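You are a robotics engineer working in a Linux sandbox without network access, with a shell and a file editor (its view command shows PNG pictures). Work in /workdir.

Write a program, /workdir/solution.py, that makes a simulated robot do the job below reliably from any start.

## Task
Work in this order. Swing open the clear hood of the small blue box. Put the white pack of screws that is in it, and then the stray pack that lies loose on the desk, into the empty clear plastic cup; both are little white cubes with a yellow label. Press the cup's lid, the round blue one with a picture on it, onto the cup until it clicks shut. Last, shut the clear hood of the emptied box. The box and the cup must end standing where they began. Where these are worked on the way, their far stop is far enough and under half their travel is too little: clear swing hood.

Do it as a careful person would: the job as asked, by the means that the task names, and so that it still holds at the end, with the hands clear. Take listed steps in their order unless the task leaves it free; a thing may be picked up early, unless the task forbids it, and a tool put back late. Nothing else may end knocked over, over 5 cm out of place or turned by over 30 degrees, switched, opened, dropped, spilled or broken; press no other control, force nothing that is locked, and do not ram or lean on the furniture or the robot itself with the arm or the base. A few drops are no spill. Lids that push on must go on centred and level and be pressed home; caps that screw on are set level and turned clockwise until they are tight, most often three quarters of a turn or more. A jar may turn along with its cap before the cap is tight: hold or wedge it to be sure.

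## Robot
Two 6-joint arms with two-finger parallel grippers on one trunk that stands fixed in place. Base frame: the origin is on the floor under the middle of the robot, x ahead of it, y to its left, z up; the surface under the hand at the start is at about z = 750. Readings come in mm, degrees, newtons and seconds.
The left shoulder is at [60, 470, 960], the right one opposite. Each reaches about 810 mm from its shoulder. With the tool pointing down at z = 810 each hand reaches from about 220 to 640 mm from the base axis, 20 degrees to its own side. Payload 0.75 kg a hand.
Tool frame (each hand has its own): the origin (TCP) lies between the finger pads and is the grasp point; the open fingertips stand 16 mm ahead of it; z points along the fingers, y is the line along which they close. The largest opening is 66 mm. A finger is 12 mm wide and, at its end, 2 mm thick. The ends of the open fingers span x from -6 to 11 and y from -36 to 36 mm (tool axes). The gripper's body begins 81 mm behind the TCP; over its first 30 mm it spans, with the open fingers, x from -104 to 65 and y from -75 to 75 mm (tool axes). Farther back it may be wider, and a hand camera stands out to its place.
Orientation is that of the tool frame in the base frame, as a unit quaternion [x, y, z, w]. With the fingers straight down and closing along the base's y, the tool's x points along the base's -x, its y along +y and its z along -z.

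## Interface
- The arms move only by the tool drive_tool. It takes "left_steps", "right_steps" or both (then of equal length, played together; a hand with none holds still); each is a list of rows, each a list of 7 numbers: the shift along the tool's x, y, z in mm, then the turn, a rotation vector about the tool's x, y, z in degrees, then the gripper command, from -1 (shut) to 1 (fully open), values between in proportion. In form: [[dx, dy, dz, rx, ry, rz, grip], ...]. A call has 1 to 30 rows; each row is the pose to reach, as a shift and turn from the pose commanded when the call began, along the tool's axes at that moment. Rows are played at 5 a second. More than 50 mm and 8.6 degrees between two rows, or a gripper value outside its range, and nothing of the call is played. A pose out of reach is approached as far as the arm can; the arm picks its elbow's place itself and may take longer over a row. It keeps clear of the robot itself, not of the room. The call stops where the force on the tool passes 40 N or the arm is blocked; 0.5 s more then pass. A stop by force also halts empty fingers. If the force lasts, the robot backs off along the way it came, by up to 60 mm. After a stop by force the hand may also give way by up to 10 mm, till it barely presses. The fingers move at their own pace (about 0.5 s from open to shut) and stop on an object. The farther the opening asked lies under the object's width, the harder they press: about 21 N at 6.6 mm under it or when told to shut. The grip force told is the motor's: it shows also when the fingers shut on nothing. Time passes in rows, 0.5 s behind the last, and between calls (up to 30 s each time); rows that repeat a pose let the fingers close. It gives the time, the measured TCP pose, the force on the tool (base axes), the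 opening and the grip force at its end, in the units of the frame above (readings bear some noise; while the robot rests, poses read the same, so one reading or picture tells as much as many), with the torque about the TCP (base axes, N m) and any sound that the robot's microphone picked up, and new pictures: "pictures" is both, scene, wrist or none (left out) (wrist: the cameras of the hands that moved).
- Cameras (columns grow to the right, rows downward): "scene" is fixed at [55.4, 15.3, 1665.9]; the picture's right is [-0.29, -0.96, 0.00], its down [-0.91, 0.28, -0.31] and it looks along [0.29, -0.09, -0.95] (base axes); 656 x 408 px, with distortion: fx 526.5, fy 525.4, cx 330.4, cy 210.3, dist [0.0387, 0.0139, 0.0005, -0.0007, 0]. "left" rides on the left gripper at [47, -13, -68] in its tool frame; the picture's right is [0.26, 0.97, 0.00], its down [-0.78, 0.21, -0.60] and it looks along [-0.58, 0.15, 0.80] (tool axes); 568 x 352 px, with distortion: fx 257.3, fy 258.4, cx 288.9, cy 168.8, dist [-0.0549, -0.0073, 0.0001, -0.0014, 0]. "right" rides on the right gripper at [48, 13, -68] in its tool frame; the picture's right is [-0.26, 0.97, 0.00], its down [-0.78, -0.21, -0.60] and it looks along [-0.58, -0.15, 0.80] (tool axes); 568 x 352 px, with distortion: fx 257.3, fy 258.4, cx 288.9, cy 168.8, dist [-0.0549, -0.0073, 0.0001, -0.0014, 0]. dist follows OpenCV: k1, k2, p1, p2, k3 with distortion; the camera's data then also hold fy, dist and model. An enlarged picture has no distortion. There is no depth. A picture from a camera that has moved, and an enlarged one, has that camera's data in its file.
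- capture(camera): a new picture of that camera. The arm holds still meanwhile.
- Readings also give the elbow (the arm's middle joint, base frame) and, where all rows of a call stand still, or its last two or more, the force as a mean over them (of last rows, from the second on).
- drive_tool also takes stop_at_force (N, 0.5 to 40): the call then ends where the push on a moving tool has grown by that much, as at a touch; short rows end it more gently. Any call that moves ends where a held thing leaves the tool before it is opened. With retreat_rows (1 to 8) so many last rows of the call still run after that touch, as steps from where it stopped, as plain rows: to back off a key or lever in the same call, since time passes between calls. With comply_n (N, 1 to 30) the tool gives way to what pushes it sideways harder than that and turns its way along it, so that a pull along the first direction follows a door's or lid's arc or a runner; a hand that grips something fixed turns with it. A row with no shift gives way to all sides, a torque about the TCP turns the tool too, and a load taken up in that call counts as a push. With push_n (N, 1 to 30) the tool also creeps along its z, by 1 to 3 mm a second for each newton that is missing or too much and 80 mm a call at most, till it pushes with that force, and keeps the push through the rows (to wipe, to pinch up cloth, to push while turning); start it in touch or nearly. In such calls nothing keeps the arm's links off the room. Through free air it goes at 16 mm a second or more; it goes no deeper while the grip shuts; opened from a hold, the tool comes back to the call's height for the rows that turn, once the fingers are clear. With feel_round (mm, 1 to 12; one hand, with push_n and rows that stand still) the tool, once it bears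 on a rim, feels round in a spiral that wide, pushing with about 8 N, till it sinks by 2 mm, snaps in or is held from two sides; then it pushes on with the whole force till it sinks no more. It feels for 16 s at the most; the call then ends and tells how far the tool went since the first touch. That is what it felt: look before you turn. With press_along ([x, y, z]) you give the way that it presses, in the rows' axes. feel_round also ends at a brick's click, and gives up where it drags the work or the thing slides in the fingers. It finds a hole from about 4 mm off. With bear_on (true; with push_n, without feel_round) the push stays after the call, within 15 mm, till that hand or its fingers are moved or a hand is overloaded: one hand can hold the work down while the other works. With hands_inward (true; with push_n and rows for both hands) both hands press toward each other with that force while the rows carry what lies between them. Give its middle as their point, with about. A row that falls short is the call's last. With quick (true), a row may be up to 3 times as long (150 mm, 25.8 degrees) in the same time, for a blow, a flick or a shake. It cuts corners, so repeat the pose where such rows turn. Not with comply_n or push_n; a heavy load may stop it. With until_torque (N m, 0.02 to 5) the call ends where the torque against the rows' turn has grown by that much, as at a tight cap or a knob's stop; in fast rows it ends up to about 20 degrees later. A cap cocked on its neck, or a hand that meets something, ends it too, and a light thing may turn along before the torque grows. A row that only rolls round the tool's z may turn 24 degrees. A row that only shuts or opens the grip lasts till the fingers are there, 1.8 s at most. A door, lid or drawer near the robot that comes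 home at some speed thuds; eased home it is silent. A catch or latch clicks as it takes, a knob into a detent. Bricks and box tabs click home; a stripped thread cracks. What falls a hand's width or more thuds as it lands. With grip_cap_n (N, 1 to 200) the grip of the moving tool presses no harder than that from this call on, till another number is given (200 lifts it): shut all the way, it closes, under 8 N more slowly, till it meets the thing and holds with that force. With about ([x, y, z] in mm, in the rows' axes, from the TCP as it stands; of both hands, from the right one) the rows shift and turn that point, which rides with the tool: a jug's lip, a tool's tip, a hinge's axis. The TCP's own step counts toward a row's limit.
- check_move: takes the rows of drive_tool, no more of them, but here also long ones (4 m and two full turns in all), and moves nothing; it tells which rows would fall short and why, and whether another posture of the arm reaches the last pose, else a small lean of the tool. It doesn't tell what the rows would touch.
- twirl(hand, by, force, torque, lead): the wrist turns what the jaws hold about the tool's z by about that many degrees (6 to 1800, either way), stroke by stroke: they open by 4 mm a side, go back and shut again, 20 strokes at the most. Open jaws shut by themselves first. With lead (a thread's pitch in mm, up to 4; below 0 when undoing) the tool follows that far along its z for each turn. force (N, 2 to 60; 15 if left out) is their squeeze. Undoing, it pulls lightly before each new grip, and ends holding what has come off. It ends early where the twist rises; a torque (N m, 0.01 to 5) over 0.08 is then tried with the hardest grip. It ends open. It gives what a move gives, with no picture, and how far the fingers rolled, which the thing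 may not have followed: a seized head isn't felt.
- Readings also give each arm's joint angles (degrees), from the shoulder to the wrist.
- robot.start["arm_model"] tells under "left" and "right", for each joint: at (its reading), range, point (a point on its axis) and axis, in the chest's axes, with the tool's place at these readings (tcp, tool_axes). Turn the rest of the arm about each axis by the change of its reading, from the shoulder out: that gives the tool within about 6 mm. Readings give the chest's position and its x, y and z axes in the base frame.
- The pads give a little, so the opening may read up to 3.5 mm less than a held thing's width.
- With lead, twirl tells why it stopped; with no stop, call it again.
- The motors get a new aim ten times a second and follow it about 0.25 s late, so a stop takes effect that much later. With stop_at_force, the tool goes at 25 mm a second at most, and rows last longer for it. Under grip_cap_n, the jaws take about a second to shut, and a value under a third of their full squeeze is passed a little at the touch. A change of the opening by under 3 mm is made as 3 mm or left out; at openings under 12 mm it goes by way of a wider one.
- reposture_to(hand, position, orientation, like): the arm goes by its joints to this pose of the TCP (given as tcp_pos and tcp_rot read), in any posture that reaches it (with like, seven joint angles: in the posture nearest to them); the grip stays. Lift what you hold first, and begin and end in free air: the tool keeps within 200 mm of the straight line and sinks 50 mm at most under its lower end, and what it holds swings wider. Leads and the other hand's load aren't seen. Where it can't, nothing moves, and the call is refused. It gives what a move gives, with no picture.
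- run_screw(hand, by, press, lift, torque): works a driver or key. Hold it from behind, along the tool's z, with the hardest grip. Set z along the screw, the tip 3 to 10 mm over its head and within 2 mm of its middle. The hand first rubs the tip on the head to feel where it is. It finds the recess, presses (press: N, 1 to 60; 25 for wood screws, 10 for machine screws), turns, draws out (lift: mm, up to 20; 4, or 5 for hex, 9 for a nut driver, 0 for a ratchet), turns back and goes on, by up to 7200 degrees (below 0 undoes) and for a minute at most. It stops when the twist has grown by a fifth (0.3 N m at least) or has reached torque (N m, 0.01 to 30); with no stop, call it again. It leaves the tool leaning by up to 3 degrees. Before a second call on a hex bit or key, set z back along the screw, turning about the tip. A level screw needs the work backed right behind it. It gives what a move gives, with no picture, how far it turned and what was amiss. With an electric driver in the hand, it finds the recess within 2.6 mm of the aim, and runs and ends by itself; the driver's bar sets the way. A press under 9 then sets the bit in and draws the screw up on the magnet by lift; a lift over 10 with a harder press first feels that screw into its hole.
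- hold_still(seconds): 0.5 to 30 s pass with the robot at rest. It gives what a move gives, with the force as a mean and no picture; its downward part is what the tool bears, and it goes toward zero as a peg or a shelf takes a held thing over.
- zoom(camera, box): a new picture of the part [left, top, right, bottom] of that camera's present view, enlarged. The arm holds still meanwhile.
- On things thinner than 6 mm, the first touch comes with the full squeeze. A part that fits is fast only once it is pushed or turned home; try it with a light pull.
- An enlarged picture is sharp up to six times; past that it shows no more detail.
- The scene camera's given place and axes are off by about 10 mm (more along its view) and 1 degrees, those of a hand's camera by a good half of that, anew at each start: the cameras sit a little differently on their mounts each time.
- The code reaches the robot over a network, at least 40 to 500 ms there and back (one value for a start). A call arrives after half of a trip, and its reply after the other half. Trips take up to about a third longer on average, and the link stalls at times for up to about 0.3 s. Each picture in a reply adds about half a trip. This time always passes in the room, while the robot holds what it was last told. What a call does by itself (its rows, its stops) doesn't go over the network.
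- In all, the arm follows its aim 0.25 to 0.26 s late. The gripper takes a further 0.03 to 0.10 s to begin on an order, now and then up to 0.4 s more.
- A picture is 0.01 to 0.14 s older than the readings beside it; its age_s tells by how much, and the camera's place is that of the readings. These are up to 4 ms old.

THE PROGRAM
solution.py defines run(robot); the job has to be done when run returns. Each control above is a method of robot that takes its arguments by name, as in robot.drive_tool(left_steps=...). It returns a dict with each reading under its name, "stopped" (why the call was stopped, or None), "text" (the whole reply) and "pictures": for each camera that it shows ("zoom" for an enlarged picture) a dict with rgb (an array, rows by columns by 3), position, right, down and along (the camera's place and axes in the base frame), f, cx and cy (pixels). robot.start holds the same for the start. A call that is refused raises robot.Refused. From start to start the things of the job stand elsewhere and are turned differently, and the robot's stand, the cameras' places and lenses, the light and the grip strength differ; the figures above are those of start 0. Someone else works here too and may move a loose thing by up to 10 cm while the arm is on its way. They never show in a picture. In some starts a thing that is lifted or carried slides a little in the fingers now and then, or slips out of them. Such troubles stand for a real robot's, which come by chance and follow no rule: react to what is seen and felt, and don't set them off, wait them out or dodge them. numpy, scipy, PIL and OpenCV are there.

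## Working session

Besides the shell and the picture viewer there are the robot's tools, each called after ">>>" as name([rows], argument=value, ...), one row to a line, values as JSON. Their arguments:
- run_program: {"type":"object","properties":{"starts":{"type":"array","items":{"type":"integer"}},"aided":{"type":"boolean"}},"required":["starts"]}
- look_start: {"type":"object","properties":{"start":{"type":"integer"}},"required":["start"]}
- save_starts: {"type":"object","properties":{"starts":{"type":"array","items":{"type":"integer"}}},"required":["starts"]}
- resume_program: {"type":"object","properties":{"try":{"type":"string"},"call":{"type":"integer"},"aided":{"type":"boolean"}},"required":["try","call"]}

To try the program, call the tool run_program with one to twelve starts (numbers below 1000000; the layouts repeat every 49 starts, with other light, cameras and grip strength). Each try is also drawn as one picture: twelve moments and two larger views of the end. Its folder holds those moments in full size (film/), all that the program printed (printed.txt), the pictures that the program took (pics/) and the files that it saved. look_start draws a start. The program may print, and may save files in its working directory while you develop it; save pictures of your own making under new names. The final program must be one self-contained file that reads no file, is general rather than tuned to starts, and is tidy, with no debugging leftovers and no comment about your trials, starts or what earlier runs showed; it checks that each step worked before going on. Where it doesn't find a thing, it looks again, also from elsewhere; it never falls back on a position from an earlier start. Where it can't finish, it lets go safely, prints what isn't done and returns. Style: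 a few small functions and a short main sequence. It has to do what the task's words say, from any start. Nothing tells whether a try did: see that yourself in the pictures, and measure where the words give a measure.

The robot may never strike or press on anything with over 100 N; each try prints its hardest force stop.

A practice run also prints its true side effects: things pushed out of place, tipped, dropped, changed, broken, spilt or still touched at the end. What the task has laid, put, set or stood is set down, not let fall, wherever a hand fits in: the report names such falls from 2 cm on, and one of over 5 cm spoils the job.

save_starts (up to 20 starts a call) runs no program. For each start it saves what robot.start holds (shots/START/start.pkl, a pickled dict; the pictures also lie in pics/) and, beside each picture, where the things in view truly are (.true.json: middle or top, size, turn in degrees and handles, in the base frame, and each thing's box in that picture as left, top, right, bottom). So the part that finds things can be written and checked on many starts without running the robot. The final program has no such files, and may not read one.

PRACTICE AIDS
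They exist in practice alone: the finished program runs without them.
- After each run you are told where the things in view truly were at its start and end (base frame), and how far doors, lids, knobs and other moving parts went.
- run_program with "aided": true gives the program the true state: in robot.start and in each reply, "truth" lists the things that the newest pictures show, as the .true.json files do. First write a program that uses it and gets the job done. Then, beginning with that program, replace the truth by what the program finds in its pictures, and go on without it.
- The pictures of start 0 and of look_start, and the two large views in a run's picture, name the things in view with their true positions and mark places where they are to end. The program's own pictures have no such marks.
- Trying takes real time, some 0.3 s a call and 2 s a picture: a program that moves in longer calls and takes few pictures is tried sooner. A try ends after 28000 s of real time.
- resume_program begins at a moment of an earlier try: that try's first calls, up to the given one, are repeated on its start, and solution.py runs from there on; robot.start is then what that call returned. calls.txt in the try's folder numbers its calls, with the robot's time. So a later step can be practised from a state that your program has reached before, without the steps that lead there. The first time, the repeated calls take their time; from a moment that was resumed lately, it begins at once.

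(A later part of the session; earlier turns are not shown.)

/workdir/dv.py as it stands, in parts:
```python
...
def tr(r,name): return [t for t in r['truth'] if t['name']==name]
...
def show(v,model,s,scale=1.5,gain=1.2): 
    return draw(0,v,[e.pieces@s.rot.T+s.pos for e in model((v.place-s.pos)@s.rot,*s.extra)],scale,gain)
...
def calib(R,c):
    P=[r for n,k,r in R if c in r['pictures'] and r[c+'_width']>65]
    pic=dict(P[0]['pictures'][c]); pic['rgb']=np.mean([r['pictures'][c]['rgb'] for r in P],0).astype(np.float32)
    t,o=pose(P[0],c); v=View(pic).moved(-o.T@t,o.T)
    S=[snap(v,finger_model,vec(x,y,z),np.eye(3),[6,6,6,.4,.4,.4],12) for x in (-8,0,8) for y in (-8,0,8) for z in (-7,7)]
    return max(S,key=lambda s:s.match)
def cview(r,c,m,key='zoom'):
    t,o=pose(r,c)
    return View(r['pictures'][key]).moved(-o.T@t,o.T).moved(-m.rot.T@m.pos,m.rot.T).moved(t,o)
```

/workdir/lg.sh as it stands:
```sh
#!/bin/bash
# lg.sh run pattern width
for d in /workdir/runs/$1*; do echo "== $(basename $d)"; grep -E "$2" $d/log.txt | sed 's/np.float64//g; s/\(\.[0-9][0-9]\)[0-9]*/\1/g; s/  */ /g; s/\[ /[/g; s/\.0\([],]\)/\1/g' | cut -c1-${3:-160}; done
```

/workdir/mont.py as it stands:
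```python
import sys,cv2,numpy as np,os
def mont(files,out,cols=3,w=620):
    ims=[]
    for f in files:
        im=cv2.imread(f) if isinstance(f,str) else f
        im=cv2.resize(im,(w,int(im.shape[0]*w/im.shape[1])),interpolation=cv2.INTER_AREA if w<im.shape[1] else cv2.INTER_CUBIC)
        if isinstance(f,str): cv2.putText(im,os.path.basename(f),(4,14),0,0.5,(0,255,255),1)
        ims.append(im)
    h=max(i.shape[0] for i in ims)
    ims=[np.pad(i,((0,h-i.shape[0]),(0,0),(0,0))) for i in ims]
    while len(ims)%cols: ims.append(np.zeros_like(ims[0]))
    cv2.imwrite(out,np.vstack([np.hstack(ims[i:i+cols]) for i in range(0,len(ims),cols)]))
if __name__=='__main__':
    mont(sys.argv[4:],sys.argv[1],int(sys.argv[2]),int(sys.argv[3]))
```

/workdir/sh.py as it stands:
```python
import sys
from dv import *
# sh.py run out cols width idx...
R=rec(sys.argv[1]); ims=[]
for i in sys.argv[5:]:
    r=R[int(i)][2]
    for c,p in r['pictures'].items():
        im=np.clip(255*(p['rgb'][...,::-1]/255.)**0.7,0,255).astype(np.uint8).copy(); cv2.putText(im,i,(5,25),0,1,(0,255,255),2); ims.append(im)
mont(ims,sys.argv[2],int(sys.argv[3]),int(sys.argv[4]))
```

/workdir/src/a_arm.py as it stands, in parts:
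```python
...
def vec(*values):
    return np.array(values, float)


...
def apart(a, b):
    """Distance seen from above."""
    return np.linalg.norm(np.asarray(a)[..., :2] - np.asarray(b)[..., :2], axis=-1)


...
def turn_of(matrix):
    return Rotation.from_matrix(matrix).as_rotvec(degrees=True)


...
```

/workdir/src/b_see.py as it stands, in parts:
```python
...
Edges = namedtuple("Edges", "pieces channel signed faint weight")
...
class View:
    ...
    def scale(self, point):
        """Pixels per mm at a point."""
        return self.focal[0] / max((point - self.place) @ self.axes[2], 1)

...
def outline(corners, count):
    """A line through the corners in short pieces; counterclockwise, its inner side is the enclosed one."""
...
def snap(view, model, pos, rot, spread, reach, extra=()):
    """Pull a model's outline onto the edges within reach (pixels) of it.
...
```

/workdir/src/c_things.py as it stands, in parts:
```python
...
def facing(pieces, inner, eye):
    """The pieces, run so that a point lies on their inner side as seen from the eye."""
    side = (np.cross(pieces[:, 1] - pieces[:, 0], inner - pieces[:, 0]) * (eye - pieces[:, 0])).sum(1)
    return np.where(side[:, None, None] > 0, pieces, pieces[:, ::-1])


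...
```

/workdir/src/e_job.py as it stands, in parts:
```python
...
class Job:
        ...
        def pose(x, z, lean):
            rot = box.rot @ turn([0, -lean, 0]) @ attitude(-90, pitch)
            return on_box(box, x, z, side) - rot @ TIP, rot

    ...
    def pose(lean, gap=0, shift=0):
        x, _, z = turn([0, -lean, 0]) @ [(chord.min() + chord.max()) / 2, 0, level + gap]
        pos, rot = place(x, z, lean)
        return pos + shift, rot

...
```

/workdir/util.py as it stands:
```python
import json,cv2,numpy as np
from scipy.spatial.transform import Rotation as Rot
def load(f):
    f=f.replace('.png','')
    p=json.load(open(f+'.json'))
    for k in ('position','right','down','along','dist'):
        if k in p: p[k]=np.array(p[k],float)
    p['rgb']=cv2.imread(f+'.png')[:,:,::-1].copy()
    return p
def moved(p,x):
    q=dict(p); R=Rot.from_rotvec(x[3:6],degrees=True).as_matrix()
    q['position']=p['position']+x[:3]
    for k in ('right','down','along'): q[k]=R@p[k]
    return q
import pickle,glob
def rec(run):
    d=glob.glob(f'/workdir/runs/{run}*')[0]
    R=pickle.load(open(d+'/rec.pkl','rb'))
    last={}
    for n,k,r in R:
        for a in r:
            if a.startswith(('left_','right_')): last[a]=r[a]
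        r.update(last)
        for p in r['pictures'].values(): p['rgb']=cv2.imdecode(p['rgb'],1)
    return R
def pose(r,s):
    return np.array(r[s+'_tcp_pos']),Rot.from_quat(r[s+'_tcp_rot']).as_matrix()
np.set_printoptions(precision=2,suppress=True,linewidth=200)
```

>>> run_program(starts=[0,26,2,37,24,13], aided=true)

```text
start 0: the program ran to its end; ended at 362 s after 147 calls; force stops 1, the hardest at 40 N; side effects: water cup tipped; water cup was pushed out of place; picture: runs/020_start0/film.png
truly, at the start (base frame, mm): clear swing hood middle [418.0, 75.0, 803.0], turned to -0.0 degrees (shut 0.0, open 72.0); sealed pack of screws middle [417.0, 75.0, 765.0], turned -90.0 degrees; clear water cup middle [337.0, 113.0, 795.0], turned -92.0 degrees; sealed pack of screws middle [289.0, -217.0, 761.0], turned -124.0 degrees; blue bottle cap middle [488.0, 279.0, 1061.0], turned -50.0 degrees; large water bottle middle [488.0, 279.0, 907.0], turned -50.0 degrees; blue cup lid middle [380.0, -250.0, 863.0], turned -90.0 degrees; white talc bottle middle [380.0, -250.0, 803.0], turned -90.0 degrees; blue swing-hood box middle [429.0, 75.0, 772.0], turned -90.0 degrees; loudspeaker module middle [484.0, -168.0, 755.0], turned -87.0 degrees; white phone battery middle [533.0, -146.0, 755.0], turned -87.0 degrees; red precision screwdriver middle [559.0, -46.0, 754.0], turned -131.0 degrees; opened grey phone middle [547.0, -145.0, 753.0], turned -87.0 degrees; steel wristwatch middle [682.0, 62.0, 899.0], turned -62.0 degrees; used tissue wad middle [546.0, -201.0, 753.0]; black main board middle [596.0, -142.0, 755.0], turned -87.0 degrees
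truly, at the end (base frame, mm): clear swing hood middle [443.0, 78.0, 803.0], turned to -0.0 degrees (shut 0.0, open 72.0); sealed pack of screws middle [438.0, 78.0, 765.0], turned -87.0 degrees; clear water cup middle [332.0, 61.0, 774.0], turned 23.0 degrees; sealed pack of screws middle [289.0, -217.0, 761.0], turned -124.0 degrees; blue bottle cap middle [488.0, 279.0, 1061.0], turned -50.0 degrees; large water bottle middle [488.0, 279.0, 907.0], turned -50.0 degrees; black head mount plate middle [474.0, -495.0, 758.0], turned -86.0 degrees; short side strap middle [472.0, -459.0, 757.0]; black head strap middle [518.0, -497.0, 759.0]; light blue taped cable middle [486.0, -653.0, 713.0]; blue cup lid middle [380.0, -250.0, 863.0], turned -90.0 degrees; white talc bottle middle [380.0, -250.0, 803.0], turned -90.0 degrees
truly, parts that move: clear swing hood turns from 0 (shut) to 72 (open) degrees: -0 at the start, -0 to -0 on the way, -0 at the end; watch bracelet end turns from 0 (shut) to 100 (open) degrees: -0 at the start, -0 to -0 on the way, -0 at the end
Trouble: the right arm was stopped: out of reach
Trouble: the right arm was stopped: out of reach
Trouble: the right arm was stopped: out of reach
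Trouble: there is no way for the cup
Trouble: the right arm was stopped: out of reach
Trouble: the left arm was stopped: stopped in row 2 (left hand): the force on the tool passed its limit at 40 N (the readings are from after the stop); the commanded pose is now the measured one
Not done: open the hood, put the box's pack into the cup, put the stray pack into the cup, press the lid onto the cup, stand the cup where it began, shut the hood

start 26: the program ran to its end; ended at 381 s after 148 calls; force stops 0; side effects: none; picture: runs/020_start26/film.png
truly, at the start (base frame, mm): clear swing hood middle [518.0, 125.0, 803.0], turned to -0.0 degrees (shut 0.0, open 72.0); sealed pack of screws middle [517.0, 125.0, 765.0], turned -90.0 degrees; clear water cup middle [405.0, 125.0, 795.0], turned 8.0 degrees; sealed pack of screws middle [253.0, -131.0, 761.0], turned -104.0 degrees; blue cup lid middle [480.0, -200.0, 863.0], turned -90.0 degrees; large water bottle middle [588.0, 329.0, 907.0], turned -50.0 degrees; white talc bottle middle [480.0, -200.0, 803.0], turned -90.0 degrees; blue swing-hood box middle [529.0, 125.0, 772.0], turned -90.0 degrees; loudspeaker module middle [584.0, -118.0, 755.0], turned -87.0 degrees; white phone battery middle [633.0, -96.0, 755.0], turned -87.0 degrees; opened grey phone middle [647.0, -95.0, 753.0], turned -87.0 degrees; red precision screwdriver middle [659.0, 4.0, 754.0], turned -131.0 degrees; used tissue wad middle [646.0, -151.0, 753.0]; black main board middle [696.0, -92.0, 755.0], turned -87.0 degrees
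truly, at the end (base frame, mm): clear swing hood middle [518.0, 125.0, 803.0], turned to -0.0 degrees (shut 0.0, open 72.0); sealed pack of screws middle [517.0, 125.0, 765.0], turned -90.0 degrees; clear water cup middle [405.0, 125.0, 795.0], turned 8.0 degrees; sealed pack of screws middle [253.0, -131.0, 761.0], turned -104.0 degrees; large water bottle middle [588.0, 329.0, 907.0], turned -50.0 degrees; black head mount plate middle [574.0, -445.0, 758.0], turned -86.0 degrees; short side strap middle [572.0, -409.0, 757.0]; light blue taped cable middle [586.0, -603.0, 713.0]; black head strap middle [618.0, -447.0, 759.0]
truly, parts that move: clear swing hood turns from 0 (shut) to 72 (open) degrees: -0 at the start, -0 to -0 on the way, -0 at the end; watch bracelet end turns from 0 (shut) to 100 (open) degrees: -0 at the start, -0 to -0 on the way, -0 at the end
Trouble: the right arm was stopped: out of reach
Trouble: the right arm was stopped: out of reach
Trouble: the right arm was stopped: out of reach
Trouble: there is no way for the cup
Trouble: the right arm was stopped: out of reach
Trouble: the right arm was stopped: out of reach
Not done: open the hood, put the box's pack into the cup, put the stray pack into the cup, press the lid onto the cup, stand the cup where it began, shut the hood

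start 2: the program ran to its end; ended at 599 s after 278 calls; force stops 0; side effects: none; picture: runs/020_start2/film.png
truly, at the start (base frame, mm): clear swing hood middle [468.0, 75.0, 803.0], turned to -0.0 degrees (shut 0.0, open 72.0); sealed pack of screws middle [467.0, 75.0, 765.0], turned -90.0 degrees; clear water cup middle [437.0, -6.0, 795.0], turned 178.0 degrees; sealed pack of screws middle [379.0, -285.0, 761.0], turned -128.0 degrees; blue cup lid middle [430.0, -250.0, 863.0], turned -90.0 degrees; blue bottle cap middle [538.0, 279.0, 1061.0], turned -50.0 degrees; white talc bottle middle [430.0, -250.0, 803.0], turned -90.0 degrees; blue swing-hood box middle [479.0, 75.0, 772.0], turned -90.0 degrees; large water bottle middle [538.0, 279.0, 907.0], turned -50.0 degrees; loudspeaker module middle [534.0, -168.0, 755.0], turned -87.0 degrees; red precision screwdriver middle [609.0, -46.0, 754.0], turned -131.0 degrees; white phone battery middle [583.0, -146.0, 755.0], turned -87.0 degrees
truly, at the end (base frame, mm): clear swing hood middle [465.0, 77.0, 803.0], turned to -0.0 degrees (shut 0.0, open 72.0); sealed pack of screws middle [436.0, -3.0, 780.0], turned 141.0 degrees; clear water cup middle [437.0, -4.0, 795.0], turned -180.0 degrees; sealed pack of screws middle [434.0, -2.0, 802.0], turned -38.0 degrees; blue bottle cap middle [538.0, 279.0, 1061.0], turned -50.0 degrees; large water bottle middle [538.0, 279.0, 907.0], turned -50.0 degrees; black head mount plate middle [524.0, -495.0, 758.0], turned -86.0 degrees; short side strap middle [522.0, -459.0, 757.0]; light blue taped cable middle [536.0, -653.0, 713.0]; white talc bottle cap middle [430.0, -250.0, 855.0], turned -90.0 degrees; white talc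 bottle middle [430.0, -250.0, 803.0], turned -90.0 degrees
truly, parts that move: clear swing hood turns from 0 (shut) to 72 (open) degrees: -0 at the start, -0 to 63 on the way, -0 at the end; watch bracelet end turns from 0 (shut) to 100 (open) degrees: -0 at the start, -0 to -0 on the way, -0 at the end
Trouble: the pack is not in the fingers
Done.

start 37: the program ran to its end; ended at 157 s after 87 calls; force stops 0; side effects: none; picture: runs/020_start37/film.png
truly, at the start (base frame, mm): clear swing hood middle [518.0, 75.0, 803.0], turned to -0.0 degrees (shut 0.0, open 72.0); sealed pack of screws middle [517.0, 75.0, 765.0], turned -90.0 degrees; clear water cup middle [551.0, -303.0, 795.0], turned -74.0 degrees; sealed pack of screws middle [423.0, -248.0, 761.0], turned 44.0 degrees; blue bottle cap middle [588.0, 279.0, 1061.0], turned -50.0 degrees; blue swing-hood box middle [529.0, 75.0, 772.0], turned -90.0 degrees; blue cup lid middle [480.0, -250.0, 863.0], turned -90.0 degrees; large water bottle middle [588.0, 279.0, 907.0], turned -50.0 degrees; white talc bottle middle [480.0, -250.0, 803.0], turned -90.0 degrees; red precision screwdriver middle [659.0, -46.0, 754.0], turned -131.0 degrees; loudspeaker module middle [584.0, -168.0, 755.0], turned -87.0 degrees
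truly, at the end (base frame, mm): clear swing hood middle [533.0, 71.0, 797.0], turned to 72.0 degrees (shut 0.0, open 72.0); sealed pack of screws middle [393.0, -8.0, 761.0], turned -166.0 degrees; clear water cup middle [551.0, -303.0, 795.0], turned -74.0 degrees; sealed pack of screws middle [423.0, -248.0, 761.0], turned 44.0 degrees; blue swing-hood box middle [526.0, 72.0, 772.0], turned -91.0 degrees; blue cup lid middle [480.0, -250.0, 863.0], turned -90.0 degrees; white talc bottle cap middle [480.0, -250.0, 855.0], turned -90.0 degrees; white talc bottle middle [480.0, -250.0, 803.0], turned -90.0 degrees; loudspeaker module middle [584.0, -168.0, 755.0], turned -87.0 degrees; red precision screwdriver middle [659.0, -46.0, 754.0], turned -131.0 degrees; large water bottle middle [588.0, 279.0, 907.0], turned -50.0 degrees; white phone battery middle [633.0, -146.0, 755.0], turned -87.0 degrees; opened grey phone middle [647.0, -145.0, 753.0], turned -87.0 degrees; blue bottle cap middle [588.0, 279.0, 1061.0], turned -50.0 degrees; black head mount plate middle [574.0, -495.0, 758.0], turned -86.0 degrees; used tissue wad middle [646.0, -201.0, 753.0]
truly, parts that move: clear swing hood turns from 0 (shut) to 72 (open) degrees: -0 at the start, -0 to 72 on the way, 72 at the end; watch bracelet end turns from 0 (shut) to 100 (open) degrees: -0 at the start, -0 to -0 on the way, -0 at the end
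Trouble: the left arm was stopped: out of reach
Trouble: the left arm was stopped: out of reach
Trouble: the left arm was stopped: out of reach
Trouble: the left arm was stopped: out of reach
Trouble: the left arm was stopped: out of reach
Trouble: the left arm was stopped: out of reach
Not done: put the box's pack into the cup, put the stray pack into the cup, press the lid onto the cup, stand the cup where it began, shut the hood

start 24: the program ran to its end; ended at 337 s after 156 calls; force stops 0; side effects: spare screws is still touched; spare screws does not stay where it was left; picture: runs/020_start24/film.png
truly, at the start (base frame, mm): clear swing hood middle [518.0, 75.0, 803.0], turned to -0.0 degrees (shut 0.0, open 72.0); sealed pack of screws middle [517.0, 75.0, 765.0], turned -90.0 degrees; clear water cup middle [566.0, -44.0, 795.0], turned -1.0 degrees; sealed pack of screws middle [282.0, -263.0, 761.0], turned -31.0 degrees; blue cup lid middle [480.0, -250.0, 863.0], turned -90.0 degrees; blue bottle cap middle [588.0, 279.0, 1061.0], turned -50.0 degrees; white talc bottle middle [480.0, -250.0, 803.0], turned -90.0 degrees; large water bottle middle [588.0, 279.0, 907.0], turned -50.0 degrees; blue swing-hood box middle [529.0, 75.0, 772.0], turned -90.0 degrees
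truly, at the end (base frame, mm): clear swing hood middle [535.0, 79.0, 797.0], turned to 70.7 degrees (shut 0.0, open 72.0); sealed pack of screws middle [421.0, 28.0, 913.0], turned -142.0 degrees; clear water cup middle [481.0, -112.0, 795.0], turned -2.0 degrees; sealed pack of screws middle [282.0, -263.0, 761.0], turned -31.0 degrees; blue swing-hood box middle [529.0, 79.0, 772.0], turned -85.0 degrees; red precision screwdriver middle [659.0, -46.0, 754.0], turned -131.0 degrees; large water bottle middle [588.0, 279.0, 907.0], turned -50.0 degrees; blue cup lid middle [480.0, -250.0, 863.0], turned -90.0 degrees; white talc bottle cap middle [480.0, -250.0, 855.0], turned -90.0 degrees; loudspeaker module middle [584.0, -168.0, 755.0], turned -87.0 degrees; white talc bottle middle [480.0, -250.0, 803.0], turned -90.0 degrees; blue bottle cap middle [588.0, 279.0, 1061.0], turned -50.0 degrees; white phone battery middle [633.0, -146.0, 755.0], turned -87.0 degrees; opened grey phone middle [647.0, -145.0, 753.0], turned -87.0 degrees; small black screwdriver middle [704.0, 43.0, 753.0], turned 58.0 degrees; blue pry stick middle [723.0, 15.0, 753.0], turned -120.0 degrees
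truly, parts that move: clear swing hood turns from 0 (shut) to 72 (open) degrees: -0 at the start, -0 to 72 on the way, 70.7 at the end; watch bracelet end turns from 0 (shut) to 100 (open) degrees: -0 at the start, -0 to -0 on the way, -0 at the end
Trouble: the pack is not in the fingers
Trouble: the pack is not in the fingers
Trouble: the left arm was stopped: out of reach
Trouble: the left arm was stopped: out of reach
Trouble: the left arm was stopped: out of reach
Trouble: the left arm was stopped: out of reach
Not done: put the box's pack into the cup, put the stray pack into the cup, press the lid onto the cup, stand the cup where it began, shut the hood

start 13: the program ran to its end; ended at 403 s after 187 calls; force stops 0; side effects: none; picture: runs/020_start13/film.png
truly, at the start (base frame, mm): clear swing hood middle [518.0, 75.0, 803.0], turned to -0.0 degrees (shut 0.0, open 72.0); sealed pack of screws middle [517.0, 75.0, 765.0], turned -90.0 degrees; clear water cup middle [424.0, -112.0, 795.0], turned 102.0 degrees; sealed pack of screws middle [320.0, -227.0, 761.0], turned -13.0 degrees; blue cup lid middle [480.0, -250.0, 863.0], turned -90.0 degrees; white talc bottle middle [480.0, -250.0, 803.0], turned -90.0 degrees; blue bottle cap middle [588.0, 279.0, 1061.0], turned -50.0 degrees; blue swing-hood box middle [529.0, 75.0, 772.0], turned -90.0 degrees; large water bottle middle [588.0, 279.0, 907.0], turned -50.0 degrees; loudspeaker module middle [584.0, -168.0, 755.0], turned -87.0 degrees
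truly, at the end (base frame, mm): clear swing hood middle [513.0, 79.0, 803.0], turned to -0.0 degrees (shut 0.0, open 72.0); sealed pack of screws middle [422.0, -112.0, 781.0], turned -134.0 degrees; clear water cup middle [423.0, -111.0, 795.0], turned 99.0 degrees; blue bottle cap middle [588.0, 279.0, 1061.0], turned -50.0 degrees; large water bottle middle [588.0, 279.0, 907.0], turned -50.0 degrees; black head mount plate middle [574.0, -495.0, 758.0], turned -86.0 degrees; short side strap middle [572.0, -459.0, 757.0]; white talc bottle cap middle [480.0, -250.0, 855.0], turned -90.0 degrees; black head strap middle [618.0, -497.0, 759.0]; light blue taped cable middle [586.0, -653.0, 713.0]
truly, parts that move: clear swing hood turns from 0 (shut) to 72 (open) degrees: -0 at the start, -0 to 67.8 on the way, -0 at the end; watch bracelet end turns from 0 (shut) to 100 (open) degrees: -0 at the start, -0 to -0 on the way, -0 at the end; black phone power key slides from 0 (shut) to 1 (open) mm: -0 at the start, -0 to -0 on the way, -0 at the end
Done.
```

```bash
cd /workdir && cat > tx.py <<'E'
import sys
from dv import *
np.set_printoptions(precision=0,suppress=True,linewidth=200)
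R=rec(sys.argv[1])
for i,(n,k,r) in enumerate(R):
    if 'out of reach' in r.get('text','') or r.get('stopped'):
        s='left' if 'left_steps' in k else 'right'
        print(i,s,[l[:330] for l in r['text'].split('\n') if 'reach' in l or 'stopp' in l], r[s+'_tcp_pos'], r[s+'_joint angles'], len(k[s+'_steps']))
E
grep -n "def rec" -A8 util.py; for s in 0 26 37 24; do python tx.py 020_start$s; done
```

```text
16:def rec(run):
17-    d=glob.glob(f'/workdir/runs/{run}*')[0]
18-    R=pickle.load(open(d+'/rec.pkl','rb'))
19-    last={}
20-    for n,k,r in R:
21-        for a in r:
22-            if a.startswith(('left_','right_')): last[a]=r[a]
23-        r.update(last)
24-        for p in r['pictures'].values(): p['rgb']=cv2.imdecode(p['rgb'],1)
22 right ['right hand out of reach, approached as far as the arm can: row 24 (row 24: the arm is stretched; short by 11.0 mm and 1.0 degrees)'] [297.0, 38.7, 981.9] [65.2, 55.8, 0.0, 14.3, -0.7, 110.6, 35.2] 27
42 right ['right hand out of reach, approached as far as the arm can: row 24 (row 24: the arm is stretched; short by 9.0 mm and 1.0 degrees)'] [295.9, 41.9, 983.3] [65.5, 55.2, 0.0, 15.3, -0.7, 109.3, 35.1] 27
62 right ['right hand out of reach, approached as far as the arm can: row 24 (row 24: the arm is stretched; short by 18.0 mm and 1.0 degrees)'] [288.9, 45.3, 995.2] [66.1, 54.9, 0.0, 13.4, -0.2, 110.1, 36.3] 27
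110 right ['right hand out of reach, approached as far as the arm can: row 24 (row 24: the arm is stretched; short by 14.0 mm and 1.0 degrees)'] [283.6, 44.0, 975.0] [66.7, 55.9, 0.0, 15.5, -0.6, 110.3, 36.0] 27
143 left ['stopped in row 2 (left hand): the force on the tool passed its limit at 40 N (the readings are from after the stop); the commanded pose is now the measured one'] [409.4, 54.5, 855.5] [62.4, 33.2, 0.0, 93.9, -60.1, 42.6, 18.6] 2
23 right ['right hand out of reach, approached as far as the arm can: row 24 (row 24: the arm is stretched; short by 12.0 mm and 1.0 degrees)'] [302.0, 39.1, 987.1] [64.7, 54.6, 0.0, 15.6, -0.5, 109.1, 37.4] 26
44 right ['right hand out of reach, approached as far as the arm can: row 24 (row 24: the arm is stretched; short by 16.0 mm and 1.0 degrees)'] [301.7, 39.1, 983.8] [64.9, 54.3, 0.0, 16.8, -0.7, 108.5, 37.4] 26
65 right ['right hand out of reach, approached as far as the arm can: row 24 (row 24: the arm is stretched; short by 10.0 mm and 1.0 degrees)'] [300.6, 40.2, 983.0] [65.0, 54.4, 0.0, 16.9, -0.7, 108.3, 36.9] 26
115 right ['right hand out of reach, approached as far as the arm can: row 24 (row 24: the arm is stretched; short by 12.0 mm and 1.0 degrees)'] [300.4, 40.3, 983.4] [64.9, 54.7, 0.0, 16.2, -0.4, 108.8, 37.4] 26
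146 right ['right hand out of reach, approached as far as the arm can: row 24 (row 24: the arm is stretched; short by 7.0 mm and 0.0 degrees)'] [300.5, 38.3, 980.4] [64.9, 53.7, 0.0, 18.7, -0.5, 107.8, 37.3] 26
74 left ["left hand out of reach, approached as far as the arm can: row 13 (row 13: the arm can't take that pose from this posture; short by 22.0 mm and 6.0 degrees)"] [403.1, 20.7, 932.8] [53.4, 19.9, 0.0, 105.2, -67.8, 2.3, 66.2] 21
76 left ["left hand out of reach, approached as far as the arm can: row 1 (row 1: the arm can't take that pose from this posture; short by 24.0 mm and 4.0 degrees)"] [402.9, 18.7, 935.4] [53.0, 19.8, 0.0, 105.1, -64.6, 0.7, 61.8] 8
83 left ['left hand out of reach, approached as far as the arm can: row 6 (row 6: joint 6 at its end (1 is at the shoulder); short by 4.0 mm and 3.0 degrees)'] [341.3, -0.4, 943.9] [57.1, 19.5, 0.0, 93.6, -169.1, -31.7, 175.2] 23
84 left ['left hand out of reach, approached as far as the arm can: row 1 (row 1: joint 6 at its end (1 is at the shoulder); short by 9.0 mm and 4.0 degrees)'] [339.8, -0.5, 944.0] [57.1, 19.4, 0.0, 93.5, -168.6, -32.2, 175.0] 17
85 left ['left hand out of reach, approached as far as the arm can: row 1 (row 1: joint 6 at its end (1 is at the shoulder); short by 9.0 mm and 4.0 degrees)'] [339.4, -0.1, 944.4] [57.1, 19.4, 0.0, 93.4, -168.6, -32.6, 175.5] 17
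86 left ['left hand out of reach, approached as far as the arm can: row 1 (row 1: joint 6 at its end (1 is at the shoulder); short by 9.0 mm and 4.0 degrees)'] [338.9, 0.0, 945.0] [56.9, 19.4, 0.0, 93.3, -167.9, -33.2, 175.1] 16
87 left ['left hand out of reach, approached as far as the arm can: row 1 (row 1: joint 6 at its end (1 is at the shoulder); short by 9.0 mm and 5.0 degrees)'] [337.9, 0.6, 945.1] [56.9, 19.3, 0.0, 93.2, -167.8, -33.5, 175.3] 16
148 left ["left hand out of reach, approached as far as the arm can: row 13 (row 13: the arm can't take that pose from this posture; short by 5.0 mm and 2.0 degrees)"] [408.1, 26.3, 928.4] [53.1, 20.2, 0.0, 104.5, -49.9, 4.7, 44.1] 23
150 left ["left hand out of reach, approached as far as the arm can: row 1 (row 1: the arm can't take that pose from this posture; short by 8.0 mm and 1.0 degrees)"] [404.0, 25.6, 927.3] [52.5, 19.9, 0.0, 105.8, -36.3, 1.1, 29.1] 9
152 left ["left hand out of reach, approached as far as the arm can: row 1 (row 1: the arm can't take that pose from this posture; short by 33.0 mm and 5.0 degrees)"] [403.9, 26.3, 924.7] [52.4, 20.1, 0.0, 105.9, -34.4, 1.0, 26.8] 8
154 left ["left hand out of reach, approached as far as the arm can: row 1 (row 1: the arm can't take that pose from this posture; short by 31.0 mm and 4.0 degrees)"] [404.0, 26.7, 921.7] [52.4, 20.4, 0.0, 106.0, -32.0, 1.0, 24.3] 8
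156 left ["left hand out of reach, approached as far as the arm can: row 1 (row 1: the arm can't take that pose from this posture; short by 32.0 mm and 5.0 degrees)"] [403.6, 27.3, 920.6] [52.4, 20.5, 0.0, 106.1, -31.8, 0.9, 24.2] 8
```

```bash
cd /workdir && ./lg.sh 020_start0 "survey|sight box|->|twist|roll|SOUND|STOPPED|TROUBLE" 150 | tail -32; ./lg.sh 020_start2/ x; grep -E "sight|->|roll|pack in|LOOK|TROUBLE|grip" runs/020_start2/log.txt | sed 's/np.float64//g; s/  */ /g' | cut -c1-170 | sed -n 1,52p
```

```text
[58] -> [422.7 75. 758. ] skew [3.2 0.2 -3. ] TRUE err [0.7 0. ] -0.0
[62] TROUBLE the right arm was stopped: out of reach [('hood', -0, [422, 75, 788]), ('screws', [417, 75, 765], 0), ('cup', [337, 113, 795], 0), ('scre
[83] survey box 758.0 [427.6 75.8 758. ] [20.4 22.2 23.8 37.5 40.2 60.3] TRUE err [5.6 0.8] -0.0
[83] survey lid 866.0 [383.5 -262.5 865.6] [28. 28.6 29.6 48.7 77.6 85.9] TRUE err [3.5 -12.5] 
[83] survey cup 839.5 [419.4 -256.1 840.3] [34.2 35.4 40.1 44.2 48.5 75.6] TRUE err [82.4 -369.1] 
[83] survey stray 771.5 [297.8 -237.9 771.8] [55.7 63.2 66.4 70.4 77.4 82.3] TRUE err [8.8 -20.9] 
[87] left sight box [423.9 74.3 758.7] [-0. -0.5 -0.5] [2.4] 0.65
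[87] -> [422.8 74.4 758. ] skew [3. 0.5 -3.2] TRUE err [0.8 -0.6] -0.0
[89] left sight box [421.7 75.1 758.6] [0.4 -0.1 -0.5] [3.2] 0.64
[89] -> [421.1 75. 758. ] skew [2.8 0.6 -3.4] TRUE err [-0.9 -0. ] -0.0
[92] TROUBLE there is no way for the cup [('hood', -0, [422, 75, 788]), ('screws', [417, 75, 765], 0), ('cup', [337, 113, 795], 0), ('screws', [289, -
[101] survey box 758.0 [448.7 69.9 757.5] [22.3 23.3 25.5 32.5 66.6 66.9] TRUE err [26.7 -5.1] -0.0
[101] survey lid 866.0 [403.1 -252.5 866.5] [19.2 19.3 45.1 46.6 69.1 83.6] TRUE err [23.1 -2.5] 
[101] survey cup 839.5 [361.1 107.9 840.7] [24.2 36.4 36.8 37.7 62.7 64.4] TRUE err [24.1 -5.1] 
[101] survey stray 771.5 [314.1 -218.8 772.5] [64.8 65.3 67.6 68.1 81.6 87.3] TRUE err [25.1 -1.8] 
[104] left sight box [421. 74.6 757.9] [0.3 1.2 -0.8] [-1.1] 0.66
[104] -> [421.9 74.4 758. ] skew [3.1 0.4 -3.5] TRUE err [-0.1 -0.6] -0.0
[106] left sight box [421.9 74.5 758.8] [0.3 -0.2 -0.8] [2.6] 0.65
[106] -> [421.9 74.4 758. ] skew [3. 0.3 -3.5] TRUE err [-0.1 -0.6] -0.0
[110] TROUBLE the right arm was stopped: out of reach [('hood', -0, [422, 75, 788]), ('screws', [417, 75, 765], 0), ('cup', [337, 113, 795], 0), ('scr
[131] survey box 758.0 [426.6 75.6 758.2] [18.3 20.5 27.5 34.3 39.5 60.9] TRUE err [4.6 0.6] -0.0
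[131] survey lid 866.0 [383. -262.5 865.4] [27.6 28.4 29.5 49.7 66.9 85.3] TRUE err [3. -12.5] 
[131] survey cup 839.5 [420.3 -255.4 839.4] [38.7 40.1 40.4 45.3 45.8 57.9] TRUE err [83.3 -368.4] 
[131] survey stray 771.5 [297.4 -237.8 771.9] [52.4 64. 66.6 69.1 77.5 82.2] TRUE err [8.4 -20.8] 
[135] left sight box [422.5 73.5 758.1] [0. -0.3 -1. ] [2.6] 0.65
[135] -> [422.1 73.9 758. ] skew [2.9 0.5 -3.4] TRUE err [0.1 -1.1] -0.0
[137] left sight box [421.7 74.9 758.8] [0.4 -0. -0.7] [2.8] 0.64
[137] -> [421.7 74.9 758. ] skew [2.9 0.5 -3.3] TRUE err [-0.3 -0.1] -0.0
[139] left sight box [421.7 74.7 758.5] [0.3 -0.1 -0.7] [2.2] 0.65
[139] -> [421.7 74.6 758. ] skew [2.8 0.5 -3.3] TRUE err [-0.3 -0.4] -0.0
[143] STOPPED stopped in row 2 (left hand): the force on the tool passed its limit at 40 N (the readings are from after the stop); the commanded pose 
[143] TROUBLE the left arm was stopped: stopped in row 2 (left hand): the force on the tool passed its limit at 40 N (the readings are from after the 
== calls.txt
== film
== film.png
== log.txt
== pics
== printed.txt
== rec.pkl
== solution.py
[16] left sight box [465.8 78.3 755.5] [-1.6 3.3 1.8] [1.] 0.66
[16] -> [473.8 82.4 758. ] skew [ 3. -0.9 -0. ] TRUE err [1.8 7.4] -0.0
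[18] left sight box [473.6 81.8 757.5] [-0.4 0.1 2. ] [2.5] 0.63
[18] -> [473.5 81.4 758. ] skew [ 3.1 -0.9 -0.7] TRUE err [1.5 6.4] -0.0
[24] right sight cup [439. -13.5 838.4] [-2.6 -0.9 0.1] [] 0.59
[24] -> [437.4 -9. 839.5] skew [ 2.2 -1.4 0. ] TRUE err [ 0.4 -3. ] 
[26] right sight cup [438.3 -9.6 837.5] [-0.1 -0.1 0. ] [] 0.67
[26] -> [438.6 -10. 839.5] skew [ 2. -1.4 -0.9] TRUE err [ 1.6 -4. ] 
[29] right sight cup [437.6 -9.6 838.6] [-2.5 -1.6 0.1] [] 0.39
[29] -> [437.8 -9.7 839.5] skew [ 3.2 -1.7 -1.6] TRUE err [ 0.8 -3.7] 
[31] right grip 0 8 -> 53.5 6.9
[35] right grip 66.0 200 -> 66.0 0.1
[39] right sight cup [424.4 -57.2 838. ] [0.8 0.4 0. ] [] 0.65
[39] -> [424.5 -57.5 839.5] skew [ 2.8 -1.5 -1.6] TRUE err [ 0.5 -3.5] 
[45] left sight box [474.2 80.9 757.4] [-0.4 0.3 1.3] [0.6] 0.65
[45] -> [473.9 81.3 758. ] skew [ 3.2 -0.7 -0.9] TRUE err [1.9 6.3] -0.0
[47] left sight box [473.5 81.6 757.3] [-0.1 0.2 1.1] [2.2] 0.64
[47] -> [473.5 81.7 758. ] skew [ 3.3 -0.6 -1.1] TRUE err [1.5 6.7] -0.0
[62] left sight box [466.5 87.5 756.1] [-0.2 4. 1.8] [22.8] 0.65
[62] -> [468.5 87.4 758. ] skew [ 4.1 -1.2 -1.6] TRUE err [1.5 6.4] 25.5
[65] roll 51 [-2.5 -1.5 -0.9] [-14. 13.2 4.1] [('hood', 62.6, [466.0, 81.0, 788.0])]
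[71] left sight box [468.8 87.5 758.3] [ 0.2 -1.1 1.8] [65.2] 0.59
[71] -> [468.2 87.5 758. ] skew [ 3.9 -1. -1.5] TRUE err [2.2 6.5] 63.0
[73] left sight box [468.1 89.4 758. ] [-0.4 -1.9 1.3] [68.8] 0.55
[73] -> [465.5 87.6 758. ] skew [ 3.3 0. -3.7] TRUE err [-0.5 6.6] 63.0
[75] left sight box [465.8 88.4 756.3] [ 0.5 -0.5 -0.3] [56.9] 0.54
[75] -> [465.6 89. 758. ] skew [ 3.2 0.2 -3.2] TRUE err [-0.4 8. ] 63.0
[76] left sight pack [460. 87.7 775.4] [ 1.7 -0.1 0.7] [] 0.81
[76] -> [460. 87.7 775.5] skew [ 3.2 0.2 -3.2] TRUE err [-2. 7.7] 
[76] pack in box -5.56 -1.31 0.41
[80] LOOK [('hood', 61.8, [470.0, 80.0, 788.0]), ('screws', [468.0, 80.0, 768.0], 12), ('cup', [424.0, -54.0, 795.0], 0), ('screws', [379.0, -285.0, 761.0], 0)]
[81] left grip 0 16 -> 0.0 17.3
[81] TROUBLE the pack is not in the fingers [('hood', 61.4, [470.0, 80.0, 788.0]), ('screws', [469.0, 80.0, 767.0], 10), ('cup', [424.0, -54.0, 795.0], 0), ('screws', [37
[97] left sight box [467.6 86.4 757.6] [ 0.9 0.8 -0.8] [62.4] 0.6
[97] -> [469.7 84.2 758. ] skew [ 3.2 -0.9 -3.1] TRUE err [-0.3 4.2] 61.3
[99] left sight box [470.3 84.6 758.2] [-0. 0. -0.7] [62.4] 0.57
[99] -> [470.8 85.9 758. ] skew [ 3.4 -0.8 -2.2] TRUE err [0.8 5.9] 61.3
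[101] left sight box [471.6 87.2 756.9] [ 0.4 -1. 0.2] [62.2] 0.57
[101] -> [471.3 86.8 758. ] skew [ 3.3 -0.6 -2.7] TRUE err [1.3 6.8] 61.3
[103] left sight box [470.7 87. 757.1] [ 0.6 -0.7 0.2] [58.] 0.56
[103] -> [470.1 86.9 758. ] skew [ 3. -0.5 -2.5] TRUE err [0.1 6.9] 61.3
[104] left sight pack [468.1 86.7 773.7] [ 0.2 -1. 0.6] [] 0.83
[104] -> [468.1 86.7 775.5] skew [ 3. -0.5 -2.5] TRUE err [0.1 6.7] 
[104] pack in box -2.03 -0.16 0.26
[109] LOOK [('hood', 61.3, [474.0, 79.0, 788.0]), ('screws', [471.0, 78.0, 765.0], 0), ('cup', [424.0, -54.0, 795.0], 0), ('screws', [379.0, -285.0, 761.0], 0)]
[110] left grip 0 16 -> 25.0 13.5
[116] left grip 41.2 200 -> 41.2 0.0
[124] right sight pack [318. 2.2 772.1] [ -0.9 -1.3 -26.4] [] 0.87
[124] -> [317.9 2.4 771.5] skew [ 2.9 -1.5 -1.6] TRUE err [-0.1 -4.6] 
[126] right sight pack [319.1 0.4 771.2] [ 0.9 -0.7 -26.6] [] 0.84
[126] -> [320.3 -1.4 771.5] skew [ 1.6 -0.9 -1.1] TRUE err [ 2.3 -8.4] 
[128] right sight pack [321.4 -2.8 772.6] [ 0.4 -2.3 -26.5] [] 0.82grep: /workdir/runs/020_start2/calls.txt/log.txt: Not a directory
grep: /workdir/runs/020_start2/film/log.txt: No such file or directory
grep: /workdir/runs/020_start2/film.png/log.txt: Not a directory
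grep: /workdir/runs/020_start2/log.txt/log.txt: Not a directory
grep: /workdir/runs/020_start2/pics/log.txt: No such file or directory
grep: /workdir/runs/020_start2/printed.txt/log.txt: Not a directory
grep: /workdir/runs/020_start2/rec.pkl/log.txt: Not a directory
grep: /workdir/runs/020_start2/solution.py/log.txt: Not a directory
```

```bash
cd /workdir && grep -E "mount" runs/020_start{2,24,13,37,0,26}/log.txt | cut -c1-110; grep -E "^\[(7[6-9]|80|10[5-9])\].*move" runs/020_start2/log.txt | cut -c1-150; ./lg.sh 020_start24 "pack in|LOOK|TROUBLE|grip|-> " 130 | sed -n 1,50p; python sh.py 020_start2 v/a.png 3 520 76 80 109
```

```text
runs/020_start2/log.txt:[15] left mount 5 [-0.5  2.1  5.5] 0.79
runs/020_start2/log.txt:[17] left mount 6 [-0.1  2.1  5.7] 0.79
runs/020_start2/log.txt:[23] right mount 5 [-2.3  0.4  8.1] 0.8
runs/020_start2/log.txt:[38] right mount 6 [-1.7  0.7  8.2] 0.8
runs/020_start2/log.txt:[44] left mount 8 [-0.2  2.   5.6] 0.79
runs/020_start2/log.txt:[123] right mount 8 [-3.5  0.7  8. ] 0.8
runs/020_start24/log.txt:[15] left mount 5 [-0.4  3.4  1.5] 0.77
runs/020_start24/log.txt:[18] left mount 7 [-0.1  3.9  1.8] 0.78
runs/020_start24/log.txt:[24] right mount 5 [-4.2 -2.1  7.6] 0.78
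runs/020_start24/log.txt:[39] right mount 6 [-4.  -1.9  7.7] 0.78
runs/020_start13/log.txt:[15] left mount 5 [ 8.3 -0.1 -5. ] 0.78
runs/020_start13/log.txt:[17] left mount 6 [ 8.  -0.4 -4.6] 0.79
runs/020_start13/log.txt:[19] left mount 7 [ 8.1 -0.3 -4.7] 0.79
runs/020_start13/log.txt:[66] right mount 5 [ 0.1 -7.7  4. ] 0.79
runs/020_start13/log.txt:[88] right mount 6 [-1.3 -7.2  3.9] 0.79
runs/020_start13/log.txt:[110] right mount 7 [-0.8 -7.4  3.7] 0.78
runs/020_start37/log.txt:[15] left mount 5 [ 1.7 -5.8  6.7] 0.8
runs/020_start37/log.txt:[18] left mount 7 [ 1.9 -5.7  6.5] 0.8
runs/020_start0/log.txt:[15] left mount 5 [ 5.2 -2.2  2.6] 0.76
runs/020_start0/log.txt:[17] left mount 6 [ 5.2 -2.4  2.4] 0.77
runs/020_start0/log.txt:[35] left mount 8 [ 5.3 -2.2  2.4] 0.78
runs/020_start0/log.txt:[76] right mount 7 [-1.  -1.4  0.7] 0.79
runs/020_start26/log.txt:[15] left mount 5 [ 3.3 -1.6 -1.6] 0.77
runs/020_start26/log.txt:[18] left mount 7 [ 3.1 -1.2 -1.5] 0.79
runs/020_start26/log.txt:[79] right mount 7 [-0.8 -3.8 -8.9] 0.79
[77] left move [381.7  87.3 814.6] err [ 1.1 -2.   2.3] [-0.7 -0.2 -0.1] F [ 2.4 -1.1  5.5] w 40.0
[78] left move [415.2  87.5 792.8] err [-0.4 -0.1  0.3] [-0.   0.1 -0. ] F [-6.9 11.2  7.1] w 40.0
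[79] left move [444.6  87.6 773.7] err [-0.6 -0.6 -0.6] [-0.3  0.3  0.1] F [-8.3 12.2  8.6] w 40.0
[105] left move [387.8  86.2 814.6] err [ 1.3 -0.7  1.5] [0.2 0.  0.1] F [ 1.9 -2.9  4.9] w 40.2
[106] left move [421.4  86.4 792.8] err [ 0.2 -0.7  1.7] [-0.  -0.2  0.2] F [-6.  11.4  6.9] w 40.2
[107] left move [421.4  86.4 792.8] err [-1.2  0.4 -0.9] [-0.2 -0.2  0.1] F [-0.8  0.7  5.3] w 40.2
[108] left move [450.7  86.6 773.7] err [ 0.3  0.4 -0.6] [ 0.2  0.2 -0.2] F [-7.8 11.4  7.3] w 40.2
== 020_start24
[16] -> [520.4 64.9 758. ] skew [-3.1 -0.4 -0. ] TRUE err [-1.6 -10.1] -0.0
[19] -> [522. 64.6 758. ] skew [-3.5 -0.7 1.1] TRUE err [-0. -10.4] -0.0
[25] -> [559.2 -47.4 839.5] skew [0. 3.9 -0. ] TRUE err [-6.8 -3.4] 
[27] -> [558.7 -44.1 839.5] skew [0.3 5. 1.2] TRUE err [-7.3 -0.1] 
[30] -> [563.4 -39.7 839.5] skew [1. 2.5 0.2] TRUE err [-2.6 4.3] 
[32] right grip 0 8 -> 51.6 7.9
[36] right grip 66.0 200 -> 65.6 0.1
[40] -> [478.7 -108.2 839.5] skew [1.2 1.8 0.2] TRUE err [-2.3 3.8] 
[46] -> [521.7 64.7 758. ] skew [-3.5 -0.5 1.2] TRUE err [-0.3 -10.3] -0.0
[48] -> [521.5 65.3 758. ] skew [-3.6 -0.4 1.4] TRUE err [-0.5 -9.7] -0.0
[63] -> [517.9 62.4 758. ] skew [-3.1 -1. 1. ] TRUE err [-1.1 -10.6] 23.2
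[72] -> [509.9 63.2 758. ] skew [-3.4 -0.8 1.2] TRUE err [0.9 -9.8] 72.0
[74] -> [506.3 66.9 758. ] skew [-4.3 0.8 6.9] TRUE err [-2.7 -6.1] 72.0
[76] -> [505. 62.7 758. ] skew [-4.9 0.4 5.9] TRUE err [-4. -10.3] 72.0
[77] -> [498.1 62.6 775.5] skew [-4.9 0.4 5.9] TRUE err [-2.9 -10.4] 
[77] pack in box -6.85 -0.09 -0.29
[82] LOOK [('hood', 63.6, [520, 75, 788]), ('screws', [516, 74, 767], 9), ('cup', [481, -112, 795], 0), ('screws', [282, -263, 761
[83] left grip 0 16 -> 0.0 12.6
[83] TROUBLE the pack is not in the fingers [('hood', 58.6, [521, 80, 788]), ('screws', [519, 69, 765], 0), ('cup', [481, -112, 79
[99] -> [527.9 72.3 758. ] skew [-2.7 -3.4 5.7] TRUE err [9.9 -7.7] 58.7
[102] -> [522. 74.3 758. ] skew [-2.1 -1.4 3.6] TRUE err [4. -5.7] 58.7
[104] -> [517. 67.1 758. ] skew [-2.8 2.8 3.8] TRUE err [-1. -12.9] 58.7
[106] -> [512.2 77. 758. ] skew [-3.1 3.3 7.9] TRUE err [-5.8 -3. ] 58.7
[107] -> [512.9 65.1 775.5] skew [-3.1 3.3 7.9] TRUE err [-4.1 -3.9] 
[107] pack in box 0.43 -11.85 -0.27
[113] LOOK [('hood', 57.2, [527, 79, 788]), ('screws', [527, 68, 766], 3), ('cup', [481, -112, 795], 0), ('screws', [282, -263, 76
[114] left grip 0 16 -> 0.0 4.7
[114] TROUBLE the pack is not in the fingers [('hood', 55.5, [529, 79, 788]), ('screws', [530, 67, 765], 0), ('cup', [481, -112, 7
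[130] -> [527.5 78.1 758. ] skew [-3.9 -0.5 7.8] TRUE err [2.5 -1.9] 55.9
[133] -> [524.6 73.5 758. ] skew [-4. -0.1 5.2] TRUE err [-0.4 -6.5] 55.9
[135] -> [523.1 74. 758. ] skew [-4.3 0.3 7.4] TRUE err [-1.9 -6. ] 55.9
[137] -> [522.3 70.4 758. ] skew [-4.9 0.2 6.4] TRUE err [-2.7 -9.6] 55.9
[138] -> [525.5 58.4 775.5] skew [-4.9 0.2 6.4] TRUE err [-1.5 -9.6] 
[138] pack in box 1.93 -12.3 -0.22
[144] LOOK [('hood', 62.8, [529, 78, 788]), ('screws', [527, 67, 765], 0), ('cup', [481, -112, 795], 0), ('screws', [282, -263, 76
[145] left grip 0 16 -> 25.2 15.1
[148] TROUBLE the left arm was stopped: out of reach [('hood', 70.7, [522, 78, 788]), ('screws', [428, 29, 922], 7), ('cup', [481,
[149] left grip 0 8 -> 25.4 10.1
[150] TROUBLE the left arm was stopped: out of reach [('hood', 70.7, [522, 78, 788]), ('screws', [422, 27, 920], 6), ('cup', [481,
[151] left grip 0 8 -> 25.4 10.1
[152] TROUBLE the left arm was stopped: out of reach [('hood', 70.7, [522, 78, 788]), ('screws', [422, 27, 917], 6), ('cup', [481,
[153] left grip 0 8 -> 25.4 10.2
[154] TROUBLE the left arm was stopped: out of reach [('hood', 70.7, [522, 78, 788]), ('screws', [422, 28, 914], 6), ('cup', [481,
[155] left grip 0 8 -> 25.4 10.5
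```

```bash
cd /workdir && sed -i "s#glob.glob(f'/workdir/runs/{run}\*')\[0\]#sorted(glob.glob(f'/workdir/runs/{run}*'),key=len)[0]#" util.py && python sh.py 020_start2 v/a.png 3 520 76 80 109
```

```text
(no output)
```

View /workdir/v/a.png

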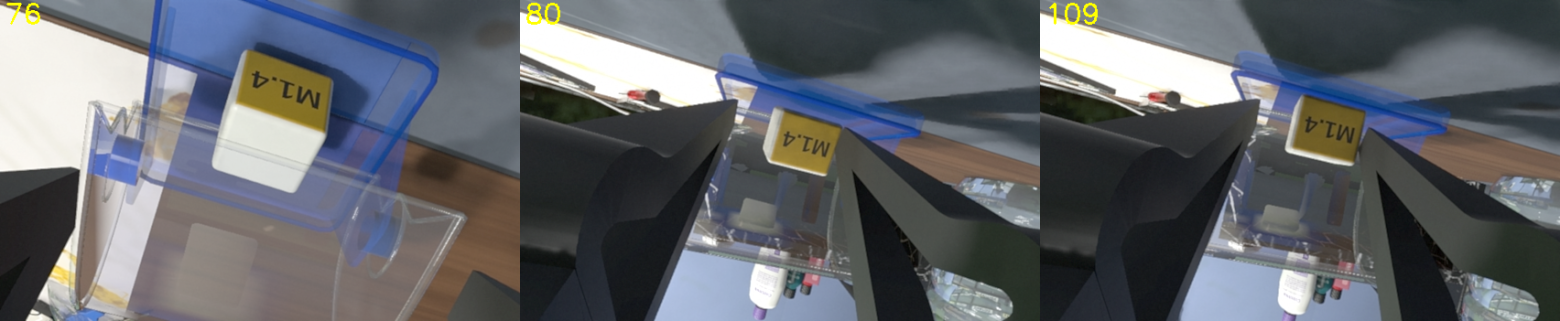

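```bash
cd /workdir && grep -h LOOK runs/020_start{13,37}/log.txt | cut -c1-8 | tr '\n' ' '; python - <<'E'
from dv import *
np.set_printoptions(precision=1,suppress=True,linewidth=200)
def label_model(eye):
    sides = outline([[-12.9, 12.3, -15], [-12.9, 12.3, -1], [-12.9, -12.3, -1], [-12.9, -12.3, -15]], 30)
    return [Edges(facing(sides, vec(-12.9, 0, -11), eye)[:, ::-1], "blue", True, 0.1, 1)]
ims=[]
for run,idx in (('020_start2',(80,109)),('020_start24',(82,113,144)),('019',(63,))):
    R=rec(run); m=calib(R,'left')
    for i in idx:
        r=R[i][2]; v=cview(r,'left',m); t,o=pose(r,'left')
        p0=t+o@vec(0,0,16)+vec(2,0,10)
        S=[snap(v,label_model,p0+vec(0,y,z),np.eye(3),[4,6,4,3,3,6],14) for y in (-10,-5,0,5,10) for z in (-4,0,4)]
        s=max(S,key=lambda s:s.match)
        tp=min(tr(r,'sealed pack of screws'),key=lambda a:apart(a['centre'],t))['centre']
        print(run,i,s.pos-p0,turn_of(s.rot),round(s.match,2),'err',s.pos-tp-vec(0,0,10.5), v.scale(p0))
        ims.append(show(v,label_model,s,1))
mont(ims,'v/a.png',3,520)
E
```

```text
[53] LOO [86] LOO [109] LO [70] LOO 020_start2 80 [5.7 3.5 1.1] [ -0.7   3.9 -15.3] 0.78 err [-3.2 10.9 -3.6] 2.8489404972805246
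020_start2 109 [ 4.7  3.4 -2.9] [ -1.7   1.  -10.7] 0.77 err [-0.3 12.7 -4.6] 2.8684135772251858
020_start24 82 [12.2 -7.2  6.6] [-0.  -0.3  8.3] 0.7 err [ -6.1 -20.    4.8] 2.782582761110463
020_start24 113 [  0.9 -13.7   1.4] [ 2.4 -0.4  1.1] 0.51 err [-18.6 -21.1   0.8] 2.949212941612802
020_start24 144 [ 4.  -7.3  3.7] [ 2.7 -0.5  1.8] 0.76 err [ -3.3 -18.9   4.3] 2.975563484941483
019 63 [ 4.1  5.4 -1. ] [-2.5 -0.3 -3.7] 0.76 err [ 0.9  5.9 -3.3] 2.8349192019661835
```

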